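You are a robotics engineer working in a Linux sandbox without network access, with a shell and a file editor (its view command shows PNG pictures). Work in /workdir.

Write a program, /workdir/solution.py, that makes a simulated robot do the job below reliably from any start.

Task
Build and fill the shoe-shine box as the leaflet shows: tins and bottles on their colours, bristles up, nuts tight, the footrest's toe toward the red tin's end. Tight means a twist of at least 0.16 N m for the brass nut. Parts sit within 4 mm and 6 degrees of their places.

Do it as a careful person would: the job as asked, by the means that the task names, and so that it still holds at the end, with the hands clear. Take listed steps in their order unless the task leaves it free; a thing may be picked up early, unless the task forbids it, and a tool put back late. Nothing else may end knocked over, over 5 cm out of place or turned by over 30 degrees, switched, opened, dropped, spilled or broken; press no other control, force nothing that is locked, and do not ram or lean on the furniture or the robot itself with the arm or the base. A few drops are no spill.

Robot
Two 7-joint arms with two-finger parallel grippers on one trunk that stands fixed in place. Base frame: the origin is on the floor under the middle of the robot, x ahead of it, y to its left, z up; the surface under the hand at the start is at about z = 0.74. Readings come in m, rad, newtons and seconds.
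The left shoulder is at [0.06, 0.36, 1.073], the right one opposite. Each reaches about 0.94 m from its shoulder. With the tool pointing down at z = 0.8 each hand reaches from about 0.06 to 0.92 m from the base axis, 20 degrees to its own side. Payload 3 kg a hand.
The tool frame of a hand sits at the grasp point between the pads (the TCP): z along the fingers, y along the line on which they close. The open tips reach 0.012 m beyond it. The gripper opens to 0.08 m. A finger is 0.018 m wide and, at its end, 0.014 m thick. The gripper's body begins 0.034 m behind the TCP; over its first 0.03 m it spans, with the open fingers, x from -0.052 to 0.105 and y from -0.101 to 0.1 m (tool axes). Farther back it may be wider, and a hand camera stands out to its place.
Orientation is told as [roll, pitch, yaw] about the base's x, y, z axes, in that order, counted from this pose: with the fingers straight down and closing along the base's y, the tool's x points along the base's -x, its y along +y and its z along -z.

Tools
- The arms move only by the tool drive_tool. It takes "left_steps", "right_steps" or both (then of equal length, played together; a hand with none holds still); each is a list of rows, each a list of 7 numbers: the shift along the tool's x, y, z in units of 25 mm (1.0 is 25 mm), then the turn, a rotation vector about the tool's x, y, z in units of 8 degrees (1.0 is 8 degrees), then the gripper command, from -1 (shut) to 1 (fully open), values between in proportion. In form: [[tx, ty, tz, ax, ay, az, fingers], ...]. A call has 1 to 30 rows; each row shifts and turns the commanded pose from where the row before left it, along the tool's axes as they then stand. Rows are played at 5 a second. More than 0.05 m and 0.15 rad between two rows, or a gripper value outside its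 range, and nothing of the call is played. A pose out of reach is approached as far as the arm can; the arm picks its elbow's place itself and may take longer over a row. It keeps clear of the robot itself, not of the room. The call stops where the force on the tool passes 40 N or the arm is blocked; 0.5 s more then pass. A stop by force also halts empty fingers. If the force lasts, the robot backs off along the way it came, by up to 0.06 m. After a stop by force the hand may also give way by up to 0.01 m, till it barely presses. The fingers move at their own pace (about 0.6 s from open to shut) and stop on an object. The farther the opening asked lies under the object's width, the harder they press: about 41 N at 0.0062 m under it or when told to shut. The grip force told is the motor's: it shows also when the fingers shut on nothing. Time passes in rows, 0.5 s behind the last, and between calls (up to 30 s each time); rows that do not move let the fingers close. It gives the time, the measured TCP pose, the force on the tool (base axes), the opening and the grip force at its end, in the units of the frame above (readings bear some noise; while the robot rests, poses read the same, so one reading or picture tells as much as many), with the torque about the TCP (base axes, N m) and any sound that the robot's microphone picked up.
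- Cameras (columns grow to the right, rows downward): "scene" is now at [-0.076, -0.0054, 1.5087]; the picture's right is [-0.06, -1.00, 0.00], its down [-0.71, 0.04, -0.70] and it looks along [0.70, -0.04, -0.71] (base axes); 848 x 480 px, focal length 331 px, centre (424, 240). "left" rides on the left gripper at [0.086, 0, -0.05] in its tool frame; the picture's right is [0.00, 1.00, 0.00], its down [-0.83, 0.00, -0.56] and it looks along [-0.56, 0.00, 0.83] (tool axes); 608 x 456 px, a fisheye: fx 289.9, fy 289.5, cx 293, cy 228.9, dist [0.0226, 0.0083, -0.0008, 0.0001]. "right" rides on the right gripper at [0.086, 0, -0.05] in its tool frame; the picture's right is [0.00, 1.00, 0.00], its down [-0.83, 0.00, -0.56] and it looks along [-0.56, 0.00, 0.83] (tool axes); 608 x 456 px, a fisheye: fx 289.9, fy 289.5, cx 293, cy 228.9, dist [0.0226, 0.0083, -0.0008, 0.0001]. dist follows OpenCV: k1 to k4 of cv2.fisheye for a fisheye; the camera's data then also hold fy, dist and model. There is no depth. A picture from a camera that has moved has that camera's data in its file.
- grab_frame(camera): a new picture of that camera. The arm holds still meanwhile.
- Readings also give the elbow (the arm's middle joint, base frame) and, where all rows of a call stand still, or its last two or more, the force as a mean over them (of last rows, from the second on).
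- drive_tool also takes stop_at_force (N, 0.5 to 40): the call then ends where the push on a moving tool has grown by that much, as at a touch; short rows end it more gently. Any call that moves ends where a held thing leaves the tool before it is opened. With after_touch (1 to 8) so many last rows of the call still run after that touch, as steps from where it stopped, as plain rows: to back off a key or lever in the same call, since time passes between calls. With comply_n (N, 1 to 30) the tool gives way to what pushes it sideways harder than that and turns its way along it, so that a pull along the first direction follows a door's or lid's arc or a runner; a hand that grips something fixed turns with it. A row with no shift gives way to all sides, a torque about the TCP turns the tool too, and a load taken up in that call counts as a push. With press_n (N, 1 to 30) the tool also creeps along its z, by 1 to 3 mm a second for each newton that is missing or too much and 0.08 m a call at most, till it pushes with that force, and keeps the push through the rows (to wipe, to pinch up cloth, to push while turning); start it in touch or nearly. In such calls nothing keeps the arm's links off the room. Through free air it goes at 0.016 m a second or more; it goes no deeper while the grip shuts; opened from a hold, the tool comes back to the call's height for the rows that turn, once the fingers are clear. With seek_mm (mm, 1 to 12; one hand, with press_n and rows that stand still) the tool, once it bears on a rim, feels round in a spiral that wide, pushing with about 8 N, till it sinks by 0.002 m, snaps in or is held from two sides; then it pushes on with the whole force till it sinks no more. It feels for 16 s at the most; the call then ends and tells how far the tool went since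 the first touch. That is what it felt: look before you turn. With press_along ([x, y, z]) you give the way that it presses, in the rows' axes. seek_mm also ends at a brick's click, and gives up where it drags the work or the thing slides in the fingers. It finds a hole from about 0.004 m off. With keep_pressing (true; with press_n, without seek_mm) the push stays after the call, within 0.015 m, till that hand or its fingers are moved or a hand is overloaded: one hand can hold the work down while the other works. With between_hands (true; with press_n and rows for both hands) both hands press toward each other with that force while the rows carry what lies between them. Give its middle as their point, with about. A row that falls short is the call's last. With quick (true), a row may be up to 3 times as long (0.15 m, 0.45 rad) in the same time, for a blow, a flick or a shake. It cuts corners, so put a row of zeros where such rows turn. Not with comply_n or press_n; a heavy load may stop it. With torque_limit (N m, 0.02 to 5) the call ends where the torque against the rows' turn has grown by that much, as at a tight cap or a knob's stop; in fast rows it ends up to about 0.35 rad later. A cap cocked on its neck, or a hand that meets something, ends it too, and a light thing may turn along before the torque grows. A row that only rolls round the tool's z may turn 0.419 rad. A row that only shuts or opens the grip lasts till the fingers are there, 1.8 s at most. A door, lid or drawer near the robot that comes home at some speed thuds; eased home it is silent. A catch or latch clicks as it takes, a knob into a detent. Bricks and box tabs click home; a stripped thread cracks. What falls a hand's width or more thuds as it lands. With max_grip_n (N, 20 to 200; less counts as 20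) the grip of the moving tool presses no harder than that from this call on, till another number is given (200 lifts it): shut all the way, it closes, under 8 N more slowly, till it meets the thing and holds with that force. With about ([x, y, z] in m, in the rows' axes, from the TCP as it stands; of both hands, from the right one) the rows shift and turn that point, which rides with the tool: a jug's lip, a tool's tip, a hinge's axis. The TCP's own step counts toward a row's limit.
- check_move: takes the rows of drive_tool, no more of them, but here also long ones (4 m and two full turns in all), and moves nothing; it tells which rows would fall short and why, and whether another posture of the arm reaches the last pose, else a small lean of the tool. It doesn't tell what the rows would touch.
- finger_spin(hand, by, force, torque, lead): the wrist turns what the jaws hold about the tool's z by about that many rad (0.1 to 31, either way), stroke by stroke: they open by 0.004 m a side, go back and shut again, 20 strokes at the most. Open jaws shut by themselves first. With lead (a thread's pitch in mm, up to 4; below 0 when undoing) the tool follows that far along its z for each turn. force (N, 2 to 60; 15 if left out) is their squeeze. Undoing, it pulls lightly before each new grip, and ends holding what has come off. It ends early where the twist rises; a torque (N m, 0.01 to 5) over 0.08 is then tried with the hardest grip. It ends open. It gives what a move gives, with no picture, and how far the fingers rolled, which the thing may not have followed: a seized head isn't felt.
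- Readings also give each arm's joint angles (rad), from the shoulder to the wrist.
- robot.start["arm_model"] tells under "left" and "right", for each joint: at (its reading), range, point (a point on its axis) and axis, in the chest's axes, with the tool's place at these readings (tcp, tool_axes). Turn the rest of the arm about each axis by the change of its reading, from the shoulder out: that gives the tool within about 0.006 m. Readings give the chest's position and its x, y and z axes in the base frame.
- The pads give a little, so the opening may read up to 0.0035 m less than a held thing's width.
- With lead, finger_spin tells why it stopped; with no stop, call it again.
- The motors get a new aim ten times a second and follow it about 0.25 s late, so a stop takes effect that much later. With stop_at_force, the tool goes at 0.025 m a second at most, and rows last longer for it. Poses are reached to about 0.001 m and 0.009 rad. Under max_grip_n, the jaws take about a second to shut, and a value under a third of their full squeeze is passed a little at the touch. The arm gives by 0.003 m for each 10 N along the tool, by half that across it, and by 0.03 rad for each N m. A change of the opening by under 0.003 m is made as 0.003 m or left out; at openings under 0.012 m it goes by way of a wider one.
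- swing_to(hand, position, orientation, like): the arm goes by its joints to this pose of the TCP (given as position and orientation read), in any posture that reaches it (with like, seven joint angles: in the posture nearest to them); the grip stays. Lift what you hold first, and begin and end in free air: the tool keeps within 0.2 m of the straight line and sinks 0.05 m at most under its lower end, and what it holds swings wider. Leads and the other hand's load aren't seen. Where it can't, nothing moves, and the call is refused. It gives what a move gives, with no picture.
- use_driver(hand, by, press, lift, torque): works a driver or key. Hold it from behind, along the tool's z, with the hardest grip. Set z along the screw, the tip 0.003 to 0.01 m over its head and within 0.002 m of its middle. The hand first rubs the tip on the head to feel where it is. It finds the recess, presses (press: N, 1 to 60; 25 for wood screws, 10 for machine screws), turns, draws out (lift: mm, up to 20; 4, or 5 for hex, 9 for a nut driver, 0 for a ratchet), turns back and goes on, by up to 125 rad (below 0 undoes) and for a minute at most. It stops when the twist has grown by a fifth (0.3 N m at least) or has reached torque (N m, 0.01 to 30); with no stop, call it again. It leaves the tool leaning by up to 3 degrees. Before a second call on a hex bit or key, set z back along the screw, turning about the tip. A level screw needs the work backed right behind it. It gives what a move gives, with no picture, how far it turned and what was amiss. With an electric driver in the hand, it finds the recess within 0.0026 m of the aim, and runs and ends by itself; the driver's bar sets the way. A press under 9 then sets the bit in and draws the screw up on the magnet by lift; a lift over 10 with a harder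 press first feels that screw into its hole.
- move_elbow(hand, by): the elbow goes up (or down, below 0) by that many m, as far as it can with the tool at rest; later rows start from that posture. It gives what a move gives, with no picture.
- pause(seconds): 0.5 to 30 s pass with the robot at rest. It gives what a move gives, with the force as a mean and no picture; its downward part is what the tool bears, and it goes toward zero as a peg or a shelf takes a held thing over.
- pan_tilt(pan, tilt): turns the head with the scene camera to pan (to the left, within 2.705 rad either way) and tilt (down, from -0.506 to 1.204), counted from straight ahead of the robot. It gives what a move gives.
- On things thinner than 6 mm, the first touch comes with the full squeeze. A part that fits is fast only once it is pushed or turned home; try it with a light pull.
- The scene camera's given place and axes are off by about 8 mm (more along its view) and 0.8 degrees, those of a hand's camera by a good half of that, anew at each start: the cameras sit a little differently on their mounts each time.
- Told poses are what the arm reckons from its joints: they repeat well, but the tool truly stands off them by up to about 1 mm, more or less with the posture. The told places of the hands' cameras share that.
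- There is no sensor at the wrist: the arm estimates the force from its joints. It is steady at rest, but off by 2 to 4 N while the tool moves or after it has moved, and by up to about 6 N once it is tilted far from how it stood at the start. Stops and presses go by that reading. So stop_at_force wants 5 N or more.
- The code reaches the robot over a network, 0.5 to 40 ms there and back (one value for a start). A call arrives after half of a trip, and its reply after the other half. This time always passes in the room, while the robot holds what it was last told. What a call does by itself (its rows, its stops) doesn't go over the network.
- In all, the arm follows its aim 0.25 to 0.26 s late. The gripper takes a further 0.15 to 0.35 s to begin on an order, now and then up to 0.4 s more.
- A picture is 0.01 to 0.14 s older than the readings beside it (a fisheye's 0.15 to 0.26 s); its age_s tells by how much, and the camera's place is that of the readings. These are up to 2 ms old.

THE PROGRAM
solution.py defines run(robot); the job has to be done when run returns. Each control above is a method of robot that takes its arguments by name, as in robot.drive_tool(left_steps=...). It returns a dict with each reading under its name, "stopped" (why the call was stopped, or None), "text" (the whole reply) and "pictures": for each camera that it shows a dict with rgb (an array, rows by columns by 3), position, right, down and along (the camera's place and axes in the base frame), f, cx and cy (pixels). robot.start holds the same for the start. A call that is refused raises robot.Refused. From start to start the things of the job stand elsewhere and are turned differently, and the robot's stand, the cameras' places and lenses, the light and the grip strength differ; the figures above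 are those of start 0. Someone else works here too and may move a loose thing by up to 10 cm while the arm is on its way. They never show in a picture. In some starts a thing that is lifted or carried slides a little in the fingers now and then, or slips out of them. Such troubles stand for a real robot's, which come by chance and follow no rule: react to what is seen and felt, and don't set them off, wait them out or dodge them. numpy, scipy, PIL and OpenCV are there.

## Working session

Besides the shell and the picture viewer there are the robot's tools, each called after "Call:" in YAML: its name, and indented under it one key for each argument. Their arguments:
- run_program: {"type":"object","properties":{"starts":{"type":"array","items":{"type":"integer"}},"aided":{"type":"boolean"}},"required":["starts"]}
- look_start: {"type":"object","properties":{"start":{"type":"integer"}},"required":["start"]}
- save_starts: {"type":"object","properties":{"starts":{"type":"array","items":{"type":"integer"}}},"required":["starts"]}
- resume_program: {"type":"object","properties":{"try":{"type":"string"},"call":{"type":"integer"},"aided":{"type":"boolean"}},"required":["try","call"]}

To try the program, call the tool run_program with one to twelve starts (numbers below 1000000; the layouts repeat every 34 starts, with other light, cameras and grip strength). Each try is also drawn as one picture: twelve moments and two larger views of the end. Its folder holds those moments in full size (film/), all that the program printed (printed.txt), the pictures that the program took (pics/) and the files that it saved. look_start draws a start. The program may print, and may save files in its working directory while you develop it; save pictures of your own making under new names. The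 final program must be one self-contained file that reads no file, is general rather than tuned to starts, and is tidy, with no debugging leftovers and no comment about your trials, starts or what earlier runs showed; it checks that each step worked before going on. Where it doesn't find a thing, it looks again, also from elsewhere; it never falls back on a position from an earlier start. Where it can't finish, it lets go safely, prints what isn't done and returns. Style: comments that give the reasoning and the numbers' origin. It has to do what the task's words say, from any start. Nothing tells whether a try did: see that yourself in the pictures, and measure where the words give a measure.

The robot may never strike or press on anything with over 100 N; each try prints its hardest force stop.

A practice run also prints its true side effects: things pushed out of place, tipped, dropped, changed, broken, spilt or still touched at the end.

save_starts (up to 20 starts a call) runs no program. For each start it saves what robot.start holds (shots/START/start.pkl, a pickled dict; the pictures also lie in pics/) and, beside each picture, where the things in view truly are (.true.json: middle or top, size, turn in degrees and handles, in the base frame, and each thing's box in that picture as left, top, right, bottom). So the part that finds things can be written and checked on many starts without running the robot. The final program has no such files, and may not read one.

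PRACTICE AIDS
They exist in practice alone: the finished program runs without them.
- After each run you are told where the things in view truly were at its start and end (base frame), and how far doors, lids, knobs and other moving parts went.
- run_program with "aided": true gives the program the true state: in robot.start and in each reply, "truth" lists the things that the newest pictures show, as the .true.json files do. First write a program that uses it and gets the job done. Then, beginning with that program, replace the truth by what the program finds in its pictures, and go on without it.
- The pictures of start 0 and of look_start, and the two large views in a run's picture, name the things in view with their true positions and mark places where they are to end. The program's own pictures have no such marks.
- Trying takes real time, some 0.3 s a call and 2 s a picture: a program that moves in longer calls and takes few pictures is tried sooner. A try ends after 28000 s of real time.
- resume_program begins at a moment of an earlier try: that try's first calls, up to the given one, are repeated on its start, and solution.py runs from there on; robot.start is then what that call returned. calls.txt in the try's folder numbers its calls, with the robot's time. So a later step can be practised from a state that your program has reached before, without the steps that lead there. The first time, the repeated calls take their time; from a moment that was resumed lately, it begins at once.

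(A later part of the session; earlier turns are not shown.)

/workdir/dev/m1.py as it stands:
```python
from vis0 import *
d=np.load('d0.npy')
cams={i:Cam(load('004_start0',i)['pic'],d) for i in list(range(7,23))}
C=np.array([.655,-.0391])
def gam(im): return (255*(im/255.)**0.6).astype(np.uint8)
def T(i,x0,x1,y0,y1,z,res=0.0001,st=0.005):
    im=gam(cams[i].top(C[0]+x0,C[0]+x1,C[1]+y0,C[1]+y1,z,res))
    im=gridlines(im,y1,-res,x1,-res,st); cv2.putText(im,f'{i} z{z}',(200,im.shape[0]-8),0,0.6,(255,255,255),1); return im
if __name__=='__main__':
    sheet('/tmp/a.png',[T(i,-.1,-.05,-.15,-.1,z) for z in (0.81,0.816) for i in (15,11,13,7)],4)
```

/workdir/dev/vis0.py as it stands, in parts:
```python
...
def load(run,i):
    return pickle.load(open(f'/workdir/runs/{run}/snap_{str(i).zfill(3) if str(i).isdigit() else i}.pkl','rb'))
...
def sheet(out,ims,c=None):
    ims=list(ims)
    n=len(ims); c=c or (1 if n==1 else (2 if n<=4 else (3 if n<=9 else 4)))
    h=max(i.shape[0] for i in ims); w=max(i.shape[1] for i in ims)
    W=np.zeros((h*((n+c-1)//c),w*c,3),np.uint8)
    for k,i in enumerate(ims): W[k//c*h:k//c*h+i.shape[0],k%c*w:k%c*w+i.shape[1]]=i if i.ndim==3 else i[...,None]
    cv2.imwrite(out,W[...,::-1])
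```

View /tmp/a.png

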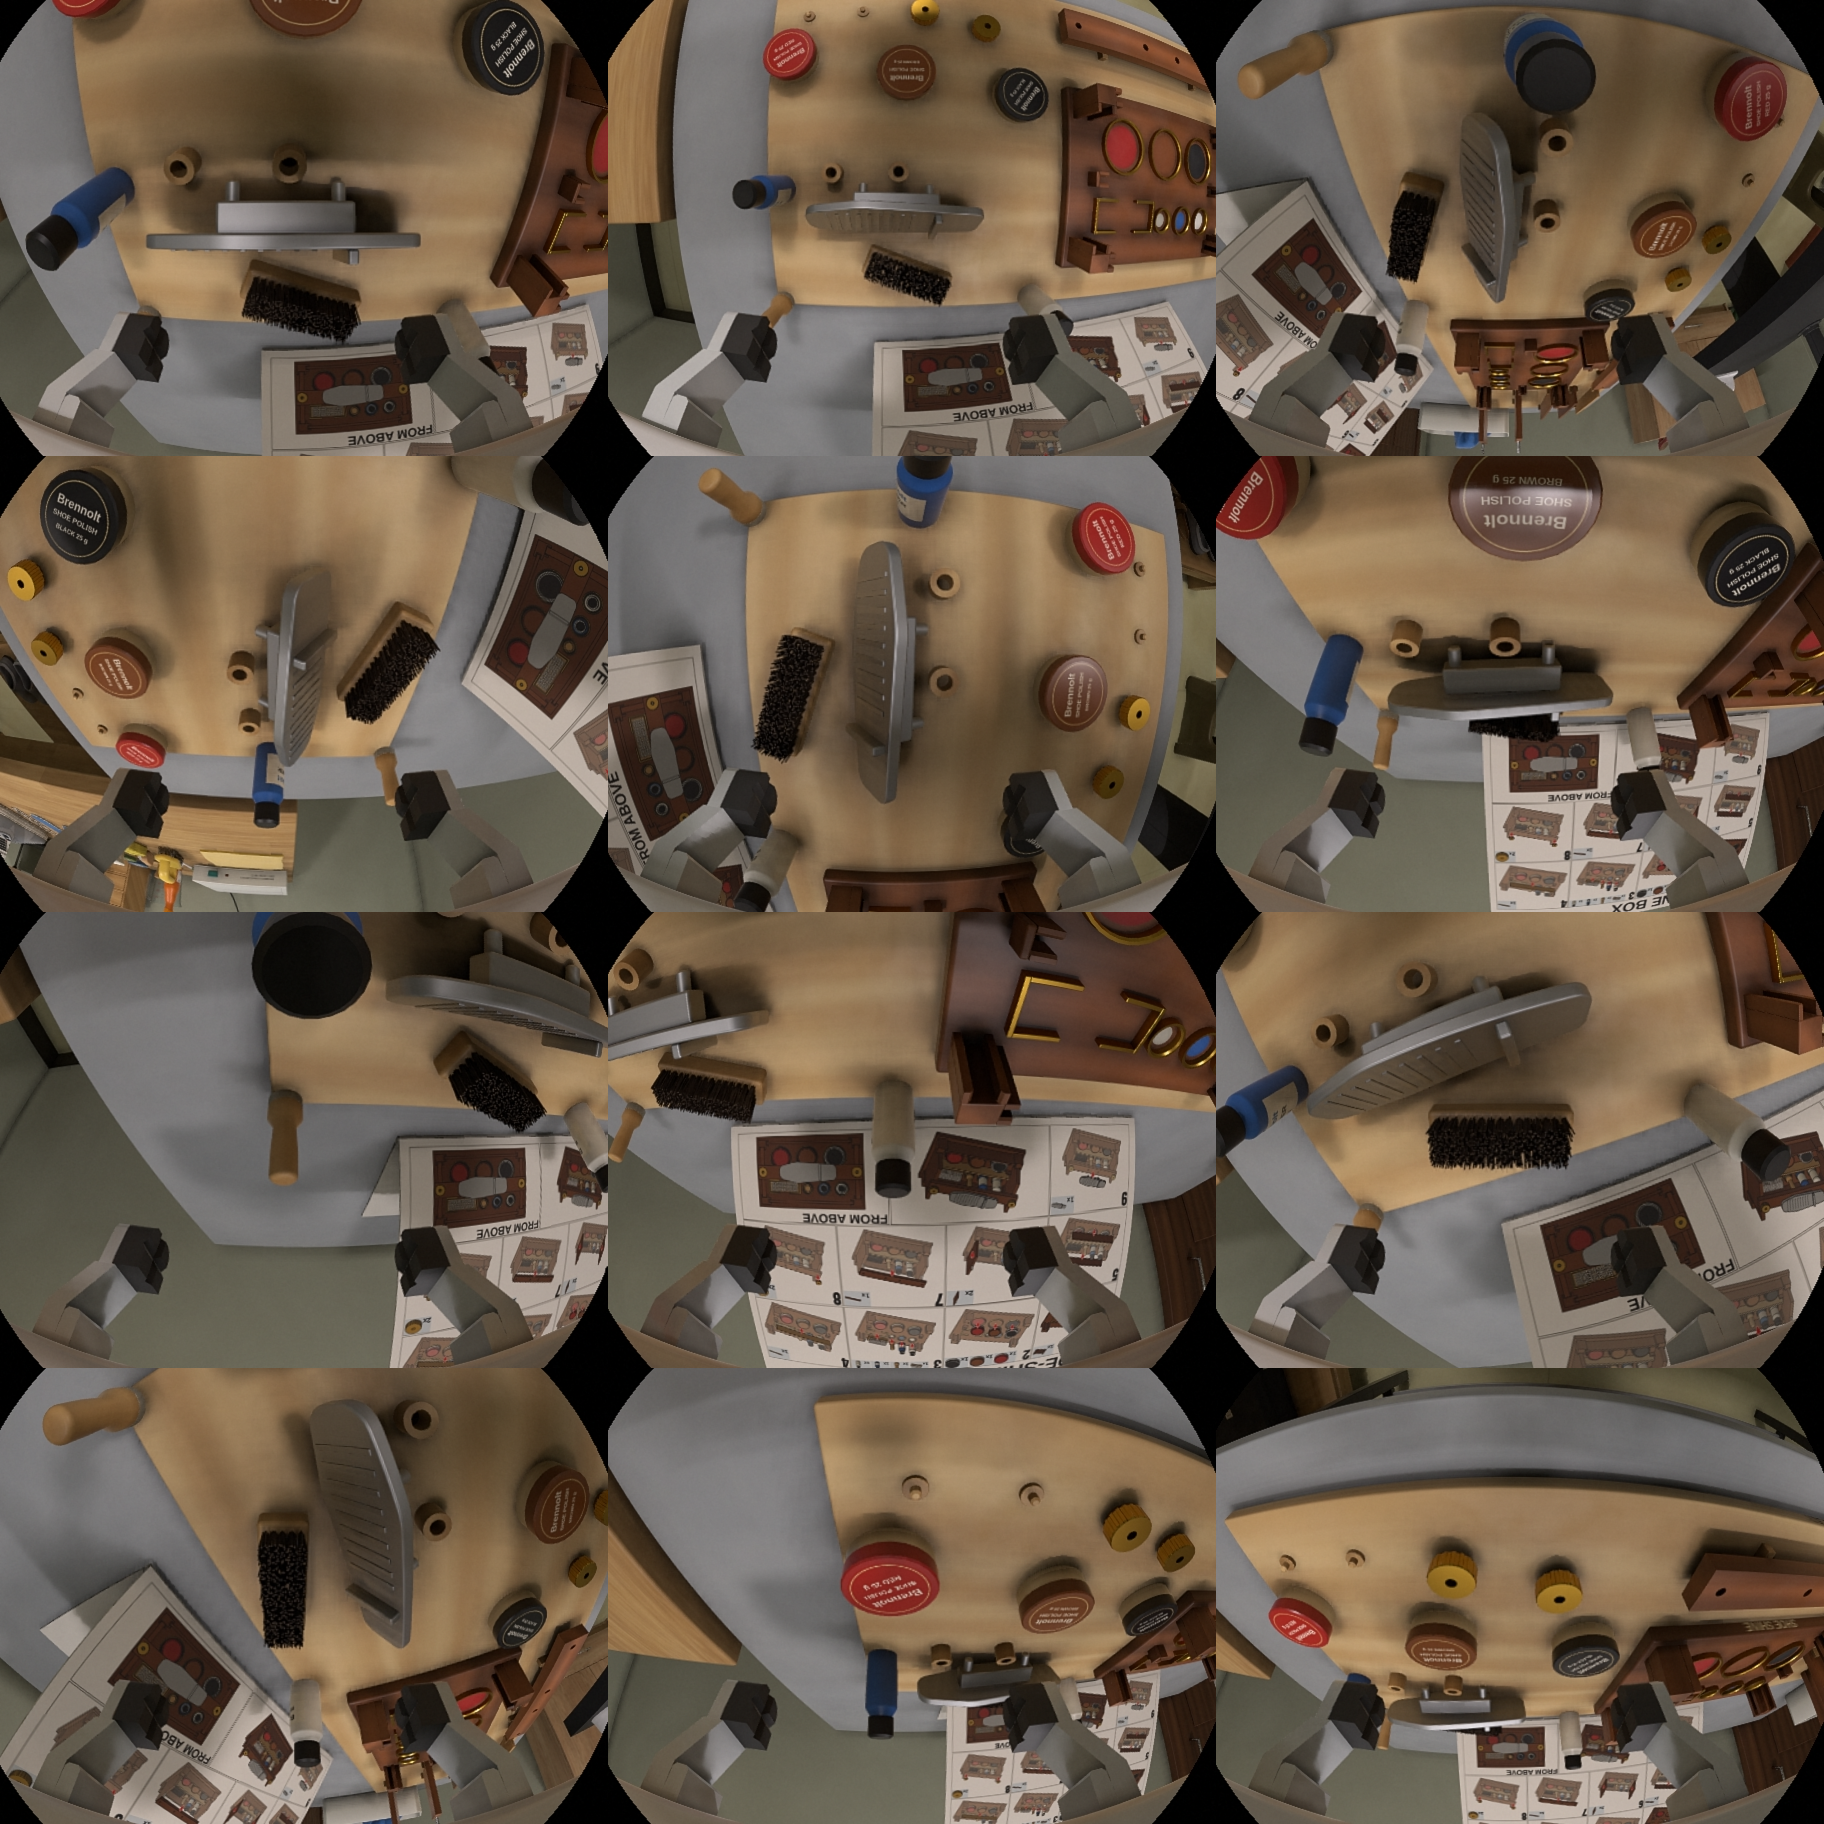

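```bash
mkdir -p /workdir/dev/src; cd /workdir/dev; cat > src/10_geom.py <<'EOF'
# ---------------------------------------------------------------------------
# Poses are 4 x 4 matrices, lengths are metres unless they say mm.
# ---------------------------------------------------------------------------

MM = 0.001
DEG = np.pi / 180
UP = np.array([0.0, 0.0, 1.0])


def frame(position=(0, 0, 0), turn=(0, 0, 0)):
    """A pose from a position and a rotation vector."""
    T = np.eye(4)
    T[:3, :3] = cv2.Rodrigues(np.array(turn, float))[0]
    T[:3, 3] = position
    return T


def shift(x=0.0, y=0.0, z=0.0):
    return frame((x, y, z))


def turn(x=0.0, y=0.0, z=0.0):
    return frame(turn=(x, y, z))


def inverse(T):
    out = np.eye(4)
    out[:3, :3] = T[:3, :3].T
    out[:3, 3] = -T[:3, 3] @ T[:3, :3]
    return out


def carry(T, points):
    return np.asarray(points) @ T[:3, :3].T + T[:3, 3]


def rotation_vector(T):
    return Rotation.from_matrix(T[:3, :3]).as_rotvec()


def nudged(T, move=(0, 0, 0), spin=(0, 0, 0), about=None):
    """T turned about a point (its own origin if none) and moved, both in the outer axes."""
    about = T[:3, 3] if about is None else np.asarray(about)
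    return frame(about + move, spin) @ frame(-about) @ T


def between(A, B, share):
    """The pose that lies this share of the way from A to B."""
    return nudged(A, share * (B[:3, 3] - A[:3, 3]), share * rotation_vector(B @ inverse(A)))


def apart(A, B):
    """Distance and angle between two poses."""
    return np.linalg.norm(A[:3, 3] - B[:3, 3]), np.linalg.norm(rotation_vector(A @ inverse(B)))


def unit(v):
    return v / (np.linalg.norm(v, axis=-1, keepdims=True) + 1e-12)


def heading(v):
    return np.arctan2(v[1], v[0])


def tilt(T):
    """Angle between a thing's z axis and the vertical."""
    return np.arccos(np.clip(T[2, 2], -1, 1))


def wrapped(angle):
    return (angle + np.pi) % (2 * np.pi) - np.pi


# ---------------------------------------------------------------------------
# Shapes: every thing is a few convex solids. The same shape serves to find
# the thing in pictures, to tell what it hides and to keep the hands off it.
# ---------------------------------------------------------------------------

EDGE_STEP = 3 * MM   # spacing of the points on edges, about 6 px in a close picture
SKIN_STEP = 5 * MM   # spacing of the points on faces, well under a finger's thickness


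def spread(a, b, step):
    """Evenly spaced points between a and b, without the ends."""
    n = max(1, int(round(np.linalg.norm(b - a) / step)))
    return a + (b - a) * ((np.arange(n) + 0.5) / n)[:, None]


class Solid:
    """A convex body between two level outlines (mm, anticlockwise).

    rims tells whether the lower and the upper outline show as edges; they do not where the solid
    merges into another of the same colour. A solid that is not hiding only adds its edges: a
    painted disc, a hole's mouth or a low ring.
    """

    def __init__(self, low, high, z0, z1, colour=None, rims=(True, True), hiding=True):
        n = len(low)
        low = np.c_[low, np.full(n, z0)] * MM
        high = np.c_[high, np.full(n, z1)] * MM
        after = np.roll(np.arange(n), -1)
        sides = unit(np.cross(low[after] - low, high - low + UP * 1e-9))
        self.normals = np.vstack([sides, -UP, UP])
        self.offsets = np.r_[np.sum(sides * low, 1), -z0 * MM, z1 * MM]
        self.corners = np.vstack([low, high])
        self.colour, self.hiding = colour, hiding

        lines = [(high[i], high[after[i]], i, n + 1, rims[1]) for i in range(n)]
        if z1 > z0:
            lines += [(low[i], low[after[i]], i, n, rims[0]) for i in range(n)]
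            lines += [(low[i], high[i], (i - 1) % n, i, sides[i - 1] @ sides[i] < 0.75) for i in range(n)]
        # One row for each edge point: place, direction, the normals of its two faces, crease or not.
        self.edges = np.array([[*point, *unit(b - a), *self.normals[f if z1 > z0 else g], *self.normals[g], crease]
                               for a, b, f, g, crease in lines for point in spread(a, b, EDGE_STEP)])

        # One row for each skin point: place, normal.
        skin = []
        stride = max(1, int(SKIN_STEP / np.linalg.norm(low[after] - low, axis=1).max()))
        for i in range(0, n, stride):
            m = max(1, int(round(np.linalg.norm(low[after[i]] - low[i]) / SKIN_STEP)))
            for share in (np.arange(m) + 0.5) / m:
                ends = [ring[i] + share * (ring[after[i]] - ring[i]) for ring in (low, high)]
                skin += [[*point, *sides[i]] for point in spread(*ends, SKIN_STEP)]
        for ring, normal in ((low, -UP), (high, UP)):
            (x0, y0, z), (x1, y1, _) = ring.min(0), ring.max(0)
            grid = np.array([[x, y, z] for x in spread(np.r_[x0], np.r_[x1], SKIN_STEP)[:, 0]
                             for y in spread(np.r_[y0], np.r_[y1], SKIN_STEP)[:, 0]])
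            inside = (grid @ sides.T <= self.offsets[:n]).all(1)
            skin += [[*point, *normal] for point in grid[inside]]
        self.skin = np.array(skin)

    def depth(self, points):
        """How far the points lie inside (negative outside), by the nearest face."""
        return (self.offsets - points @ self.normals.T).min(-1)

    def hides(self, points, eye, grow):
        """Which of the points the solid, grown by so much, hides from the eye."""
        near = points @ self.normals.T - self.offsets - grow
        far = self.normals @ eye - self.offsets - grow
        with np.errstate(divide='ignore', invalid='ignore'):
            crossing = near / (near - far)
        enter = np.where(near > 0, np.where(far > 0, np.inf, crossing), 0).max(1)
        leave = np.where((near <= 0) & (far > 0), crossing, 1).min(1)
        return enter < leave


def circle(radius, x=0.0, y=0.0):
    n = int(np.clip(4 * round(radius / 2), 16, 48))
    angles = np.arange(n) * 2 * np.pi / n
    # The polygon is given the circle's mean radius.
    return np.c_[np.cos(angles), np.sin(angles)] * radius * (1 + (np.pi / n) ** 2 / 3) + (x, y)


def oblong(x0, x1, y0, y1):
    (x0, x1), (y0, y1) = sorted((x0, x1)), sorted((y0, y1))
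    return np.array([[x0, y0], [x1, y0], [x1, y1], [x0, y1]], float)


def block(x0, x1, y0, y1, z0, z1, colour=None, **more):
    outline = oblong(x0, x1, y0, y1)
    return Solid(outline, outline, z0, z1, colour, **more)


def rod(radius, z0, z1, colour=None, x=0.0, y=0.0, top=None, **more):
    outline = circle(radius, x, y)
    return Solid(outline, (outline - (x, y)) * (top or radius) / radius + (x, y), z0, z1, colour, **more)


def disc(radius, z, x=0.0, y=0.0, colour=None):
    return rod(radius, z, z, colour, x, y, hiding=False)


class Shape:
    def __init__(self, *solids):
        self.solids = solids
        self.bodies = [s for s in solids if s.hiding]
        self.edges = np.vstack([s.edges for s in solids])
        self.corners = np.vstack([s.corners for s in solids])
        self.low, self.high = self.corners.min(0), self.corners.max(0)
        self.centre = (self.low + self.high) / 2
        self.radius = np.linalg.norm(self.corners - self.centre, axis=1).max()
        skin = np.vstack([s.skin for s in solids])
        colours = np.concatenate([[s.colour or ''] * len(s.skin) for s in solids])
        outside = self.depth(skin[:, :3] + 0.3 * MM * skin[:, 3:]) < 0
        self.skin, self.colours = skin[outside], colours[outside]
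        self.points = np.vstack([self.skin[:, :3], self.corners])

    def depth(self, points):
        return np.max([s.depth(points) for s in self.bodies] + [np.full(points.shape[:-1], -1.0)], 0)

    def hides(self, points, eye, grow):
        hidden = np.zeros(len(points), bool)
        sight = points - eye
        for solid in self.bodies:
            # Only lines of sight that pass the solid's bounding ball need the full test.
            centre = solid.corners.mean(0)
            reach = np.linalg.norm(solid.corners - centre, axis=1).max() + 2 * abs(grow)
            share = np.clip(sight @ (centre - eye) / np.sum(sight * sight, 1), 0, 1)
            close = ~hidden & (np.linalg.norm(eye + share[:, None] * sight - centre, axis=1) < reach)
            if close.any():
                hidden[close] = solid.hides(points[close], eye, grow)
        return hidden

    def outline(self, eye):
        """The edge points that the eye sees: places, directions, and which lie on a silhouette."""
        e = self.edges
        sight = unit(eye - e[:, :3])
        one, other = np.sum(e[:, 6:9] * sight, 1), np.sum(e[:, 9:12] * sight, 1)
        silhouette = (one > 0) != (other > 0)
        chosen = np.flatnonzero(silhouette | ((e[:, 12] > 0) & (one > 0) & (other > 0)))
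        chosen = chosen[~self.hides(e[chosen, :3] + 0.6 * MM * sight[chosen], eye, -0.1 * MM)]
        return e[chosen, :3], e[chosen, 3:6], silhouette[chosen]

    def faces(self, eye):
        """The skin points that the eye sees squarely enough, and their colours."""
        sight = unit(eye - self.skin[:, :3])
        chosen = np.flatnonzero((np.sum(self.skin[:, 3:] * sight, 1) > 0.3) & (self.colours != ''))
        chosen = chosen[~self.hides(self.skin[chosen, :3] + 0.6 * MM * sight[chosen], eye, -0.1 * MM)]
        return self.skin[chosen, :3], self.colours[chosen]
EOF
cat > src/00_head.py <<'EOF'
import numpy as np
import cv2
from scipy.spatial.transform import Rotation

EOF
python3 - <<'EOF'
import sys; sys.path.insert(0,'/workdir/dev')
from m1 import *
sheet('/tmp/a.png',[T(i,-.105,.105,-.155,.155,.766,res=0.00033,st=0.02) for i in (7,9,11,13)],2)
EOF
```

```text
(no output)
```

View /tmp/a.png

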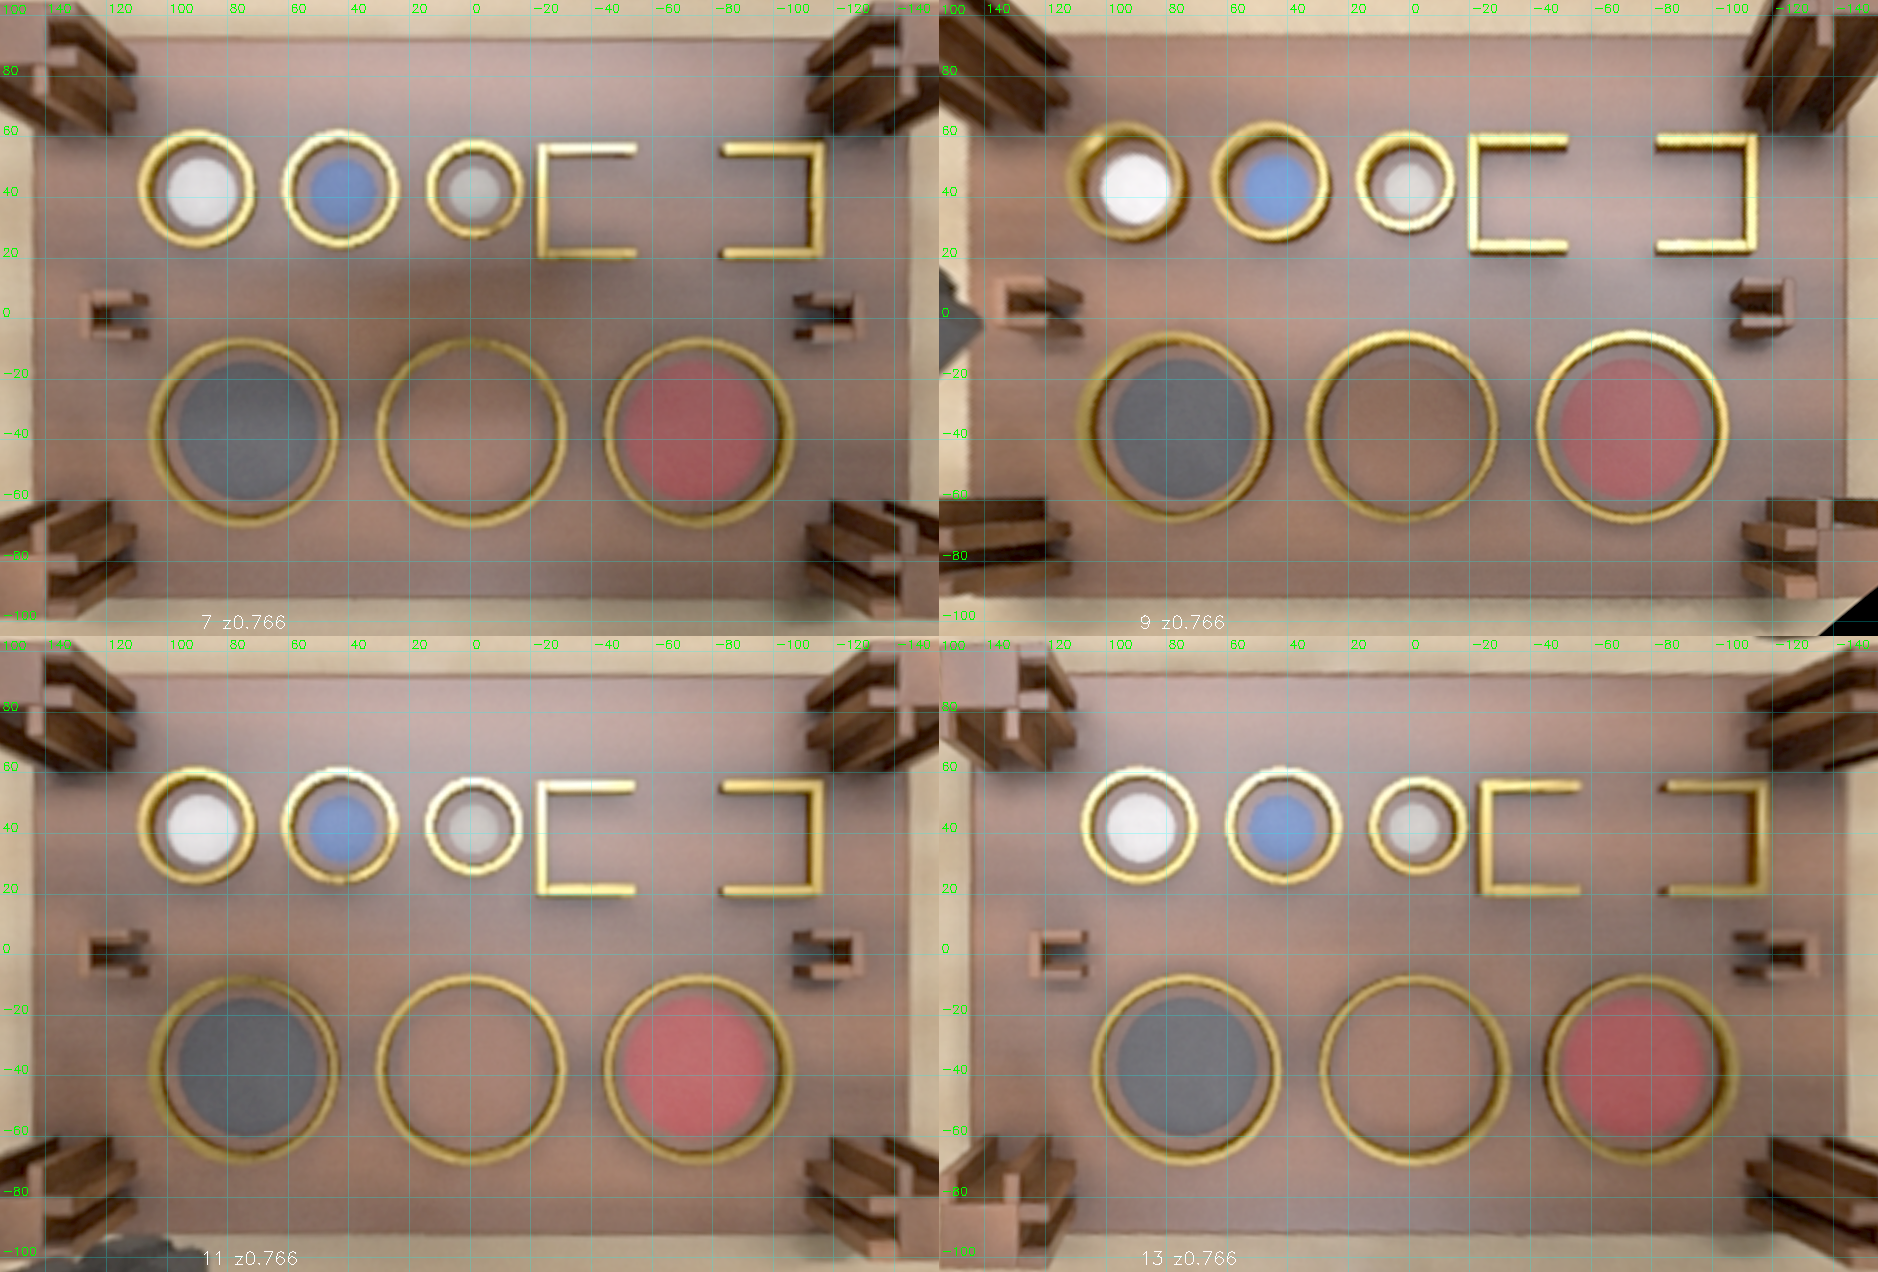

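```bash
cd /workdir/dev; cat > src/20_shapes.py <<'EOF'
# ---------------------------------------------------------------------------
# The kit. All sizes are in mm and were measured in close pictures of the parts.
# A part's origin is the middle of the face that it stands on in the box.
# ---------------------------------------------------------------------------


def tin(colour):
    return Shape(rod(24.5, 0, 13, 'metal'), rod(26, 13, 22, colour))


def bottle(colour):
    return Shape(rod(14, 0, 56, colour), rod(14, 56, 62, colour, top=10, rims=(False, False)),
                 rod(10.5, 62, 78, 'black'))


def plank(length, thickness, height, colour, *more):
    return Shape(block(-length / 2, length / 2, -thickness / 2, thickness / 2, 0, height, colour), *more)


def plate(half_outline, z0, z1, colour):
    half = np.array(half_outline, float)
    outline = np.vstack([half, half[::-1] * (1, -1)])
    return Solid(outline, outline, z0, z1, colour)


SHAPES = {
    'black tin': tin('black'), 'brown tin': tin('brown'), 'red tin': tin('red'),
    'blue bottle': bottle('blue'), 'white bottle': bottle('white'),
    'dauber': Shape(rod(11, 0, 9, 'felt'), rod(10, 9, 16, 'beech'), rod(6, 16, 58, 'beech', top=7.5)),
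    'brush': Shape(block(-41.5, 41.5, -14, 14, 0, 12, 'beech'), block(-39, 39, -11.5, 11.5, 12, 33, 'black')),
    'nut': Shape(rod(8, 0, 6, 'brass'), rod(13, 6, 16, 'brass'), disc(3, 16)),
    'divider': plank(233, 6, 32, 'beech'),
    'side board': plank(230, 6, 42, 'walnut'),
    'end board': plank(133, 12, 120, 'walnut', rod(3, 120, 138, 'steel')),
    'bridge': plank(286, 36, 14, 'walnut', disc(3.55, 14, 128), disc(3.55, 14, -128), disc(4.2, 14, 30), disc(4.2, 14, -30)),
    # The toe points along x. The pegs reach below the origin, into the bridge.
    'footrest': Shape(rod(3.5, -11, 0, 'steel', 30), rod(3.5, -11, 0, 'steel', -30), block(-38, 38, -10, 10, 0, 18, 'steel'),
                      plate([(77, 10), (66, 19), (20, 26.5), (-68, 22), (-76, 14)], 18, 26, 'steel'),
                      block(-42, -37, -21, 21, 26, 35, 'steel')),
}

# The box's axes: origin in the middle of the base's top, y along the box, the tins' row at -x.
TIN_SEATS = [(-37.3, 73.6), (-37.3, 0.0), (-37.3, -73.6)]
BOTTLE_SEATS = [(41.3, 88.3), (41.3, 42.3)]
DAUBER_SEAT = (41.3, -1.1)
BRUSH_SEAT = (37.5, -68.0)


def base_shape():
    solids = [block(-93, 93, -145, 145, -14, 0, 'walnut')]
    for seats, paint, inner, outer in ((TIN_SEATS, 23, 27.5, 30.5), (BOTTLE_SEATS, 11.2, 15.5, 18.5), ([DAUBER_SEAT], 8, 12.5, 15.5)):
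        for x, y in seats:
            solids += [disc(paint, 0, x, y), disc(inner, 4, x, y), rod(outer, 0, 4, None, x, y, hiding=False)]
    for end in (-1, 1):
        x, y = BRUSH_SEAT
        solids += [block(x - 18.5, x + 18.5, y + end * 43, y + end * 46, 0, 4, hiding=False)]
        solids += [block(-7.4, 7.4, end * 117, end * 121, 0, 14)]
        for side in (-1, 1):
            solids += [block(x + side * 15.5, x + side * 18.5, y + end * 14, y + end * 43, 0, 4, hiding=False),
                       block(side * 3.4, side * 7.4, end * 107, end * 117, 0, 14),
                       block(side * 67, side * 85, end * 117, end * 139, 0, 44)]
            solids += [block(side * x0, side * x1, end * y0, end * y1, 0, 44) for x0, x1, y0, y1 in
                       ((67, 72.6, 109, 117), (79.4, 85, 109, 117), (59, 67, 117, 121.5), (59, 67, 134.5, 139))]
    return Shape(*solids)


BASE = base_shape()
EOF
cat > src/30_vision.py <<'EOF'
# ---------------------------------------------------------------------------
# Pictures, and fitting shapes to their edges
# ---------------------------------------------------------------------------


class View:
    """One picture with its camera. mount is the correction of the camera's told place."""

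    def __init__(self, picture, mount, in_front=()):
        self.rgb = picture['rgb'].astype(np.float32)
        self.told = frame(picture['position'])
        axes = np.stack([picture['right'], picture['down'], picture['along']], 1)
        self.told[:3, :3] = Rotation.from_matrix(axes).as_matrix()
        self.mount, self.in_front = mount, list(in_front)
        self.focal = np.array([picture['f'], picture.get('fy', picture['f'])])
        self.middle = np.array([picture['cx'], picture['cy']])
        self.fisheye = picture.get('dist')
        self.smooth = cv2.GaussianBlur(self.rgb, (0, 0), 0.7)
        self.slopes = [cv2.Sobel(self.smooth, cv2.CV_32F, *axis, scale=1 / 8) for axis in ((1, 0), (0, 1))]

    @property
    def pose(self):
        return self.told @ self.mount

    def pixels(self, local):
        """Pixels of points given in the camera's axes."""
        if self.fisheye is None:
            return local[..., :2] / np.maximum(local[..., 2:], 1e-6) * self.focal + self.middle
        radius = np.hypot(local[..., 0], local[..., 1]) + 1e-12
        angle = np.arctan2(radius, local[..., 2])
        k, square = self.fisheye, angle * angle
        bent = angle * (1 + square * (k[0] + square * (k[1] + square * (k[2] + square * k[3]))))
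        return local[..., :2] * (bent / radius)[..., None] * self.focal + self.middle

    def project(self, points):
        return self.pixels(carry(inverse(self.pose), points))

    def shows(self, pixels):
        """The fisheye's picture is black beyond 1.1 focal lengths from its middle."""
        rows, columns = self.rgb.shape[:2]
        inside = (pixels >= 3).all(-1) & (pixels[..., 0] < columns - 4) & (pixels[..., 1] < rows - 4)
        if self.fisheye is not None:
            inside &= np.linalg.norm((pixels - self.middle) / self.focal, axis=-1) < 1.07
        return inside

    def clear(self, points, others=()):
        """Which points are in the picture and hidden neither by a hand nor by one of the others."""
        clear = self.shows(self.project(points))
        for (shape, pose), grow in [(o, 2.5 * MM) for o in self.in_front] + [(o, 0.0) for o in others]:
            back = inverse(pose)
            eye, local = carry(back, self.pose[:3, 3]), carry(back, points[clear])
            clear[clear] = ~shape.hides(local + 1.5 * MM * unit(eye - local), eye, grow)
        return clear

    def edges_across(self, pixels, normals, reach):
        """The four clearest edges on a line across each pixel: how far off (px), how clear (0 to 1)."""
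        steps = np.arange(-reach - 1, reach + 1.01, 0.5)
        line = pixels[:, None] + normals[:, None] * steps[:, None]
        du, dv = (sample(slope, line) for slope in self.slopes)
        nu, nv = normals[:, None, :1], normals[:, None, 1:]
        across = np.linalg.norm(du * nu + dv * nv, axis=2)
        along = np.linalg.norm(dv * nu - du * nv, axis=2)
        before, here, after = across[:, :-2], across[:, 1:-1], across[:, 2:]
        peak = (here > before) & (here >= after)
        offsets = steps[1:-1] + 0.25 * (after - before) / np.where(peak, 2 * here - before - after, 1) * peak
        # An edge counts by its contrast, so that one in the shade counts too. The grain reaches
        # about 2 grey levels per px; an edge that runs at a slant to the outline is another one.
        brightness = np.linalg.norm(sample(self.smooth, line[:, 1:-1]), axis=2)
        contrast = np.maximum(here - 1.5 * along[:, 1:-1] - 1.5, 0) * peak / (brightness + 40)
        best = np.argsort(-contrast, axis=1)[:, :4]
        contrast = np.take_along_axis(contrast, best, 1)
        return np.take_along_axis(offsets, best, 1), contrast / (contrast + 0.04)


def sample(image, pixels):
    """Bilinear samples at a 2-D array of pixels."""
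    return cv2.remap(image, pixels.astype(np.float32), None, cv2.INTER_LINEAR, borderMode=cv2.BORDER_REPLICATE)


class Sighting:
    """The outline that a shape at a pose should show in a view, and the edges found near it."""

    def __init__(self, view, shape, pose, others, reach):
        self.view = view
        local = inverse(view.pose) @ pose
        points, directions, silhouette = shape.outline(inverse(local)[:3, 3])
        pixels = view.pixels(carry(local, points))
        ahead = view.pixels(carry(local, points + 0.5 * MM * directions)) - pixels
        # An edge point stands for as much of the outline as it covers in the picture, 4 px at most.
        length = np.linalg.norm(ahead, axis=1) * EDGE_STEP / (0.5 * MM)
        keep = view.clear(carry(pose, points), others) & (length > 0.7)
        self.points, self.pixels, self.silhouette = points[keep], pixels[keep], silhouette[keep]
        self.normals = unit(ahead[keep])[:, ::-1] * (1, -1)
        self.weights = np.minimum(length[keep] / 4, 1)
        self.offsets, self.clarity = np.zeros((2, 0, 4))
        if keep.any():
            self.offsets, self.clarity = view.edges_across(self.pixels, self.normals, reach)

    def moved(self, local):
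        """How far (px) each point lies across the outline with the shape at this pose before the camera."""
        return np.sum((self.view.pixels(carry(local, self.points)) - self.pixels) * self.normals, 1)


def fit(seen, spreads, blur=4.0, others=()):
    """Finds the numbers x for which shapes match the edges in their views.

    seen lists (view, shape, place): place(x) is the shape's pose for that view. spreads tells how
    far each number may be from 0. Every outline point is drawn to the edges near it by their
    clarity and nearness; "near" shrinks from blur to 0.7 px, so stray edges drop out.
    Returns x, its standard errors, and the share of the outline that lies on edges.
    """
    spreads = np.asarray(spreads, float)
    backs = [inverse(view.pose) for view, _, _ in seen]
    x = np.zeros(len(spreads))
    stages = max(2, int(np.ceil(np.log2(blur / 0.7))) + 1)
    for near in np.geomspace(blur, 0.7, stages):
        sightings = [Sighting(view, shape, place(x * spreads), others, round(2.5 * near + 1)) for view, shape, place in seen]

        def moved(x):
            return np.concatenate([s.moved(back @ place(x * spreads)) for s, back, (_, _, place) in zip(sightings, backs, seen)])

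        offsets = np.vstack([s.offsets for s in sightings])
        clarity = np.vstack([s.clarity for s in sightings])
        weights = np.concatenate([s.weights for s in sightings])
        if weights.sum() < 8:
            return np.zeros(len(x)), spreads, 0.0
        slopes = np.stack([moved(x + 0.01 * step) / 0.01 for step in np.eye(len(x))], 1)
        change = np.zeros(len(x))
        for _ in range(12):
            misses = offsets - (slopes @ change)[:, None]
            pull = clarity * np.exp(-0.5 * (misses / near) ** 2)
            pull *= (weights / (pull.sum(1) + 0.25))[:, None]
            # Neighbouring points share their errors, so about four of them count as one measurement.
            firmness = pull.sum(1) / (4 * near ** 2)
            normal = slopes.T @ (slopes * firmness[:, None]) + np.eye(len(x))
            change = np.linalg.solve(normal, slopes.T @ (pull * offsets).sum(1) / (4 * near ** 2) - x)
        x = x + change
    misses = offsets - (slopes @ change)[:, None]
    support = np.average((clarity * np.exp(-0.5 * misses ** 2)).max(1), weights=weights)
    return x * spreads, np.sqrt(np.diag(np.linalg.inv(normal))) * spreads, support
EOF
cat > lib.py <<'EOF'
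import glob, os, pickle, sys, time
for _f in sorted(glob.glob('/workdir/dev/src/[0-8]*.py')):
    exec(compile(open(_f).read(), _f, 'exec'))
from vis0 import load, sheet
from explib import rot_of
np.set_printoptions(suppress=True, linewidth=200, precision=3)
def overlay(view, items, zoom=3, crop=None, others=(), gamma=0.7, size=None):
    pts=[Sighting(view,s,T,others,3) for s,T in items]
    allp=np.vstack([p.pixels for p in pts])
    if crop is None:
        if len(allp)==0: return np.zeros((10,10,3),np.uint8)
        lo=allp.min(0)-12; hi=allp.max(0)+12
    else: lo,hi=np.array(crop[:2],float),np.array(crop[2:],float)
    if size:
        c=(lo+hi)/2; zoom=min(size[0]/(hi-lo)[0],size[1]/(hi-lo)[1]); lo=c-np.array(size)/zoom/2; hi=c+np.array(size)/zoom/2
    w,h=np.round((hi-lo)*zoom).astype(int)
    A=np.array([[zoom,0,-lo[0]*zoom],[0,zoom,-lo[1]*zoom]])
    im=cv2.warpAffine(view.rgb,A,(int(w),int(h)),flags=cv2.INTER_CUBIC)
    im=(255*(np.clip(im,0,255)/255)**gamma).astype(np.uint8)
    for p in pts:
        for q,s in zip(p.pixels,p.silhouette):
            cv2.circle(im,tuple(np.round((q-lo)*zoom*16).astype(int).tolist()),20,(0,255,0) if s else (0,255,255),-1,cv2.LINE_AA,4)
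    return im
def d6(d): return frame(d[:3],d[3:6])
EOF
cat > t1.py <<'EOF'
from lib import *
M=d6(np.load('d0.npy'))
V={i:View(load('004_start0',i)['pic'],M) for i in range(7,23)}
B=shift(.655,-.0391,.766)
def pl(v):
    P=v.pose
    return lambda x: P@inverse(d6(x[6:]))@inverse(P)@nudged(B,x[:3],x[3:6])
t=time.time()
x,e,s=fit([(V[i],BASE,pl(V[i])) for i in range(7,19)],[.003]*3+[.01]*3+[.002]*3+[.005]*3,2)
print(x*1000,e*1000,s,time.time()-t)
B=nudged(B,x[:3],x[3:6]); M[:]=M@d6(x[6:])
pickle.dump((B,M),open('b0.pkl','wb'))
sheet('/tmp/a.png',[overlay(V[i],[(BASE,B)],size=(950,700)) for i in (9,13,15,17)])
EOF
python3 t1.py
```

```text
[ 0.04   0.085 -1.015  0.043 -0.094 -1.324  0.37  -0.632  1.283 -1.695 -1.234  0.225] [0.022 0.024 0.144 0.508 0.639 0.256 0.093 0.115 0.136 0.412 0.377 0.216] 0.45954552478240585 0.6120772361755371
```

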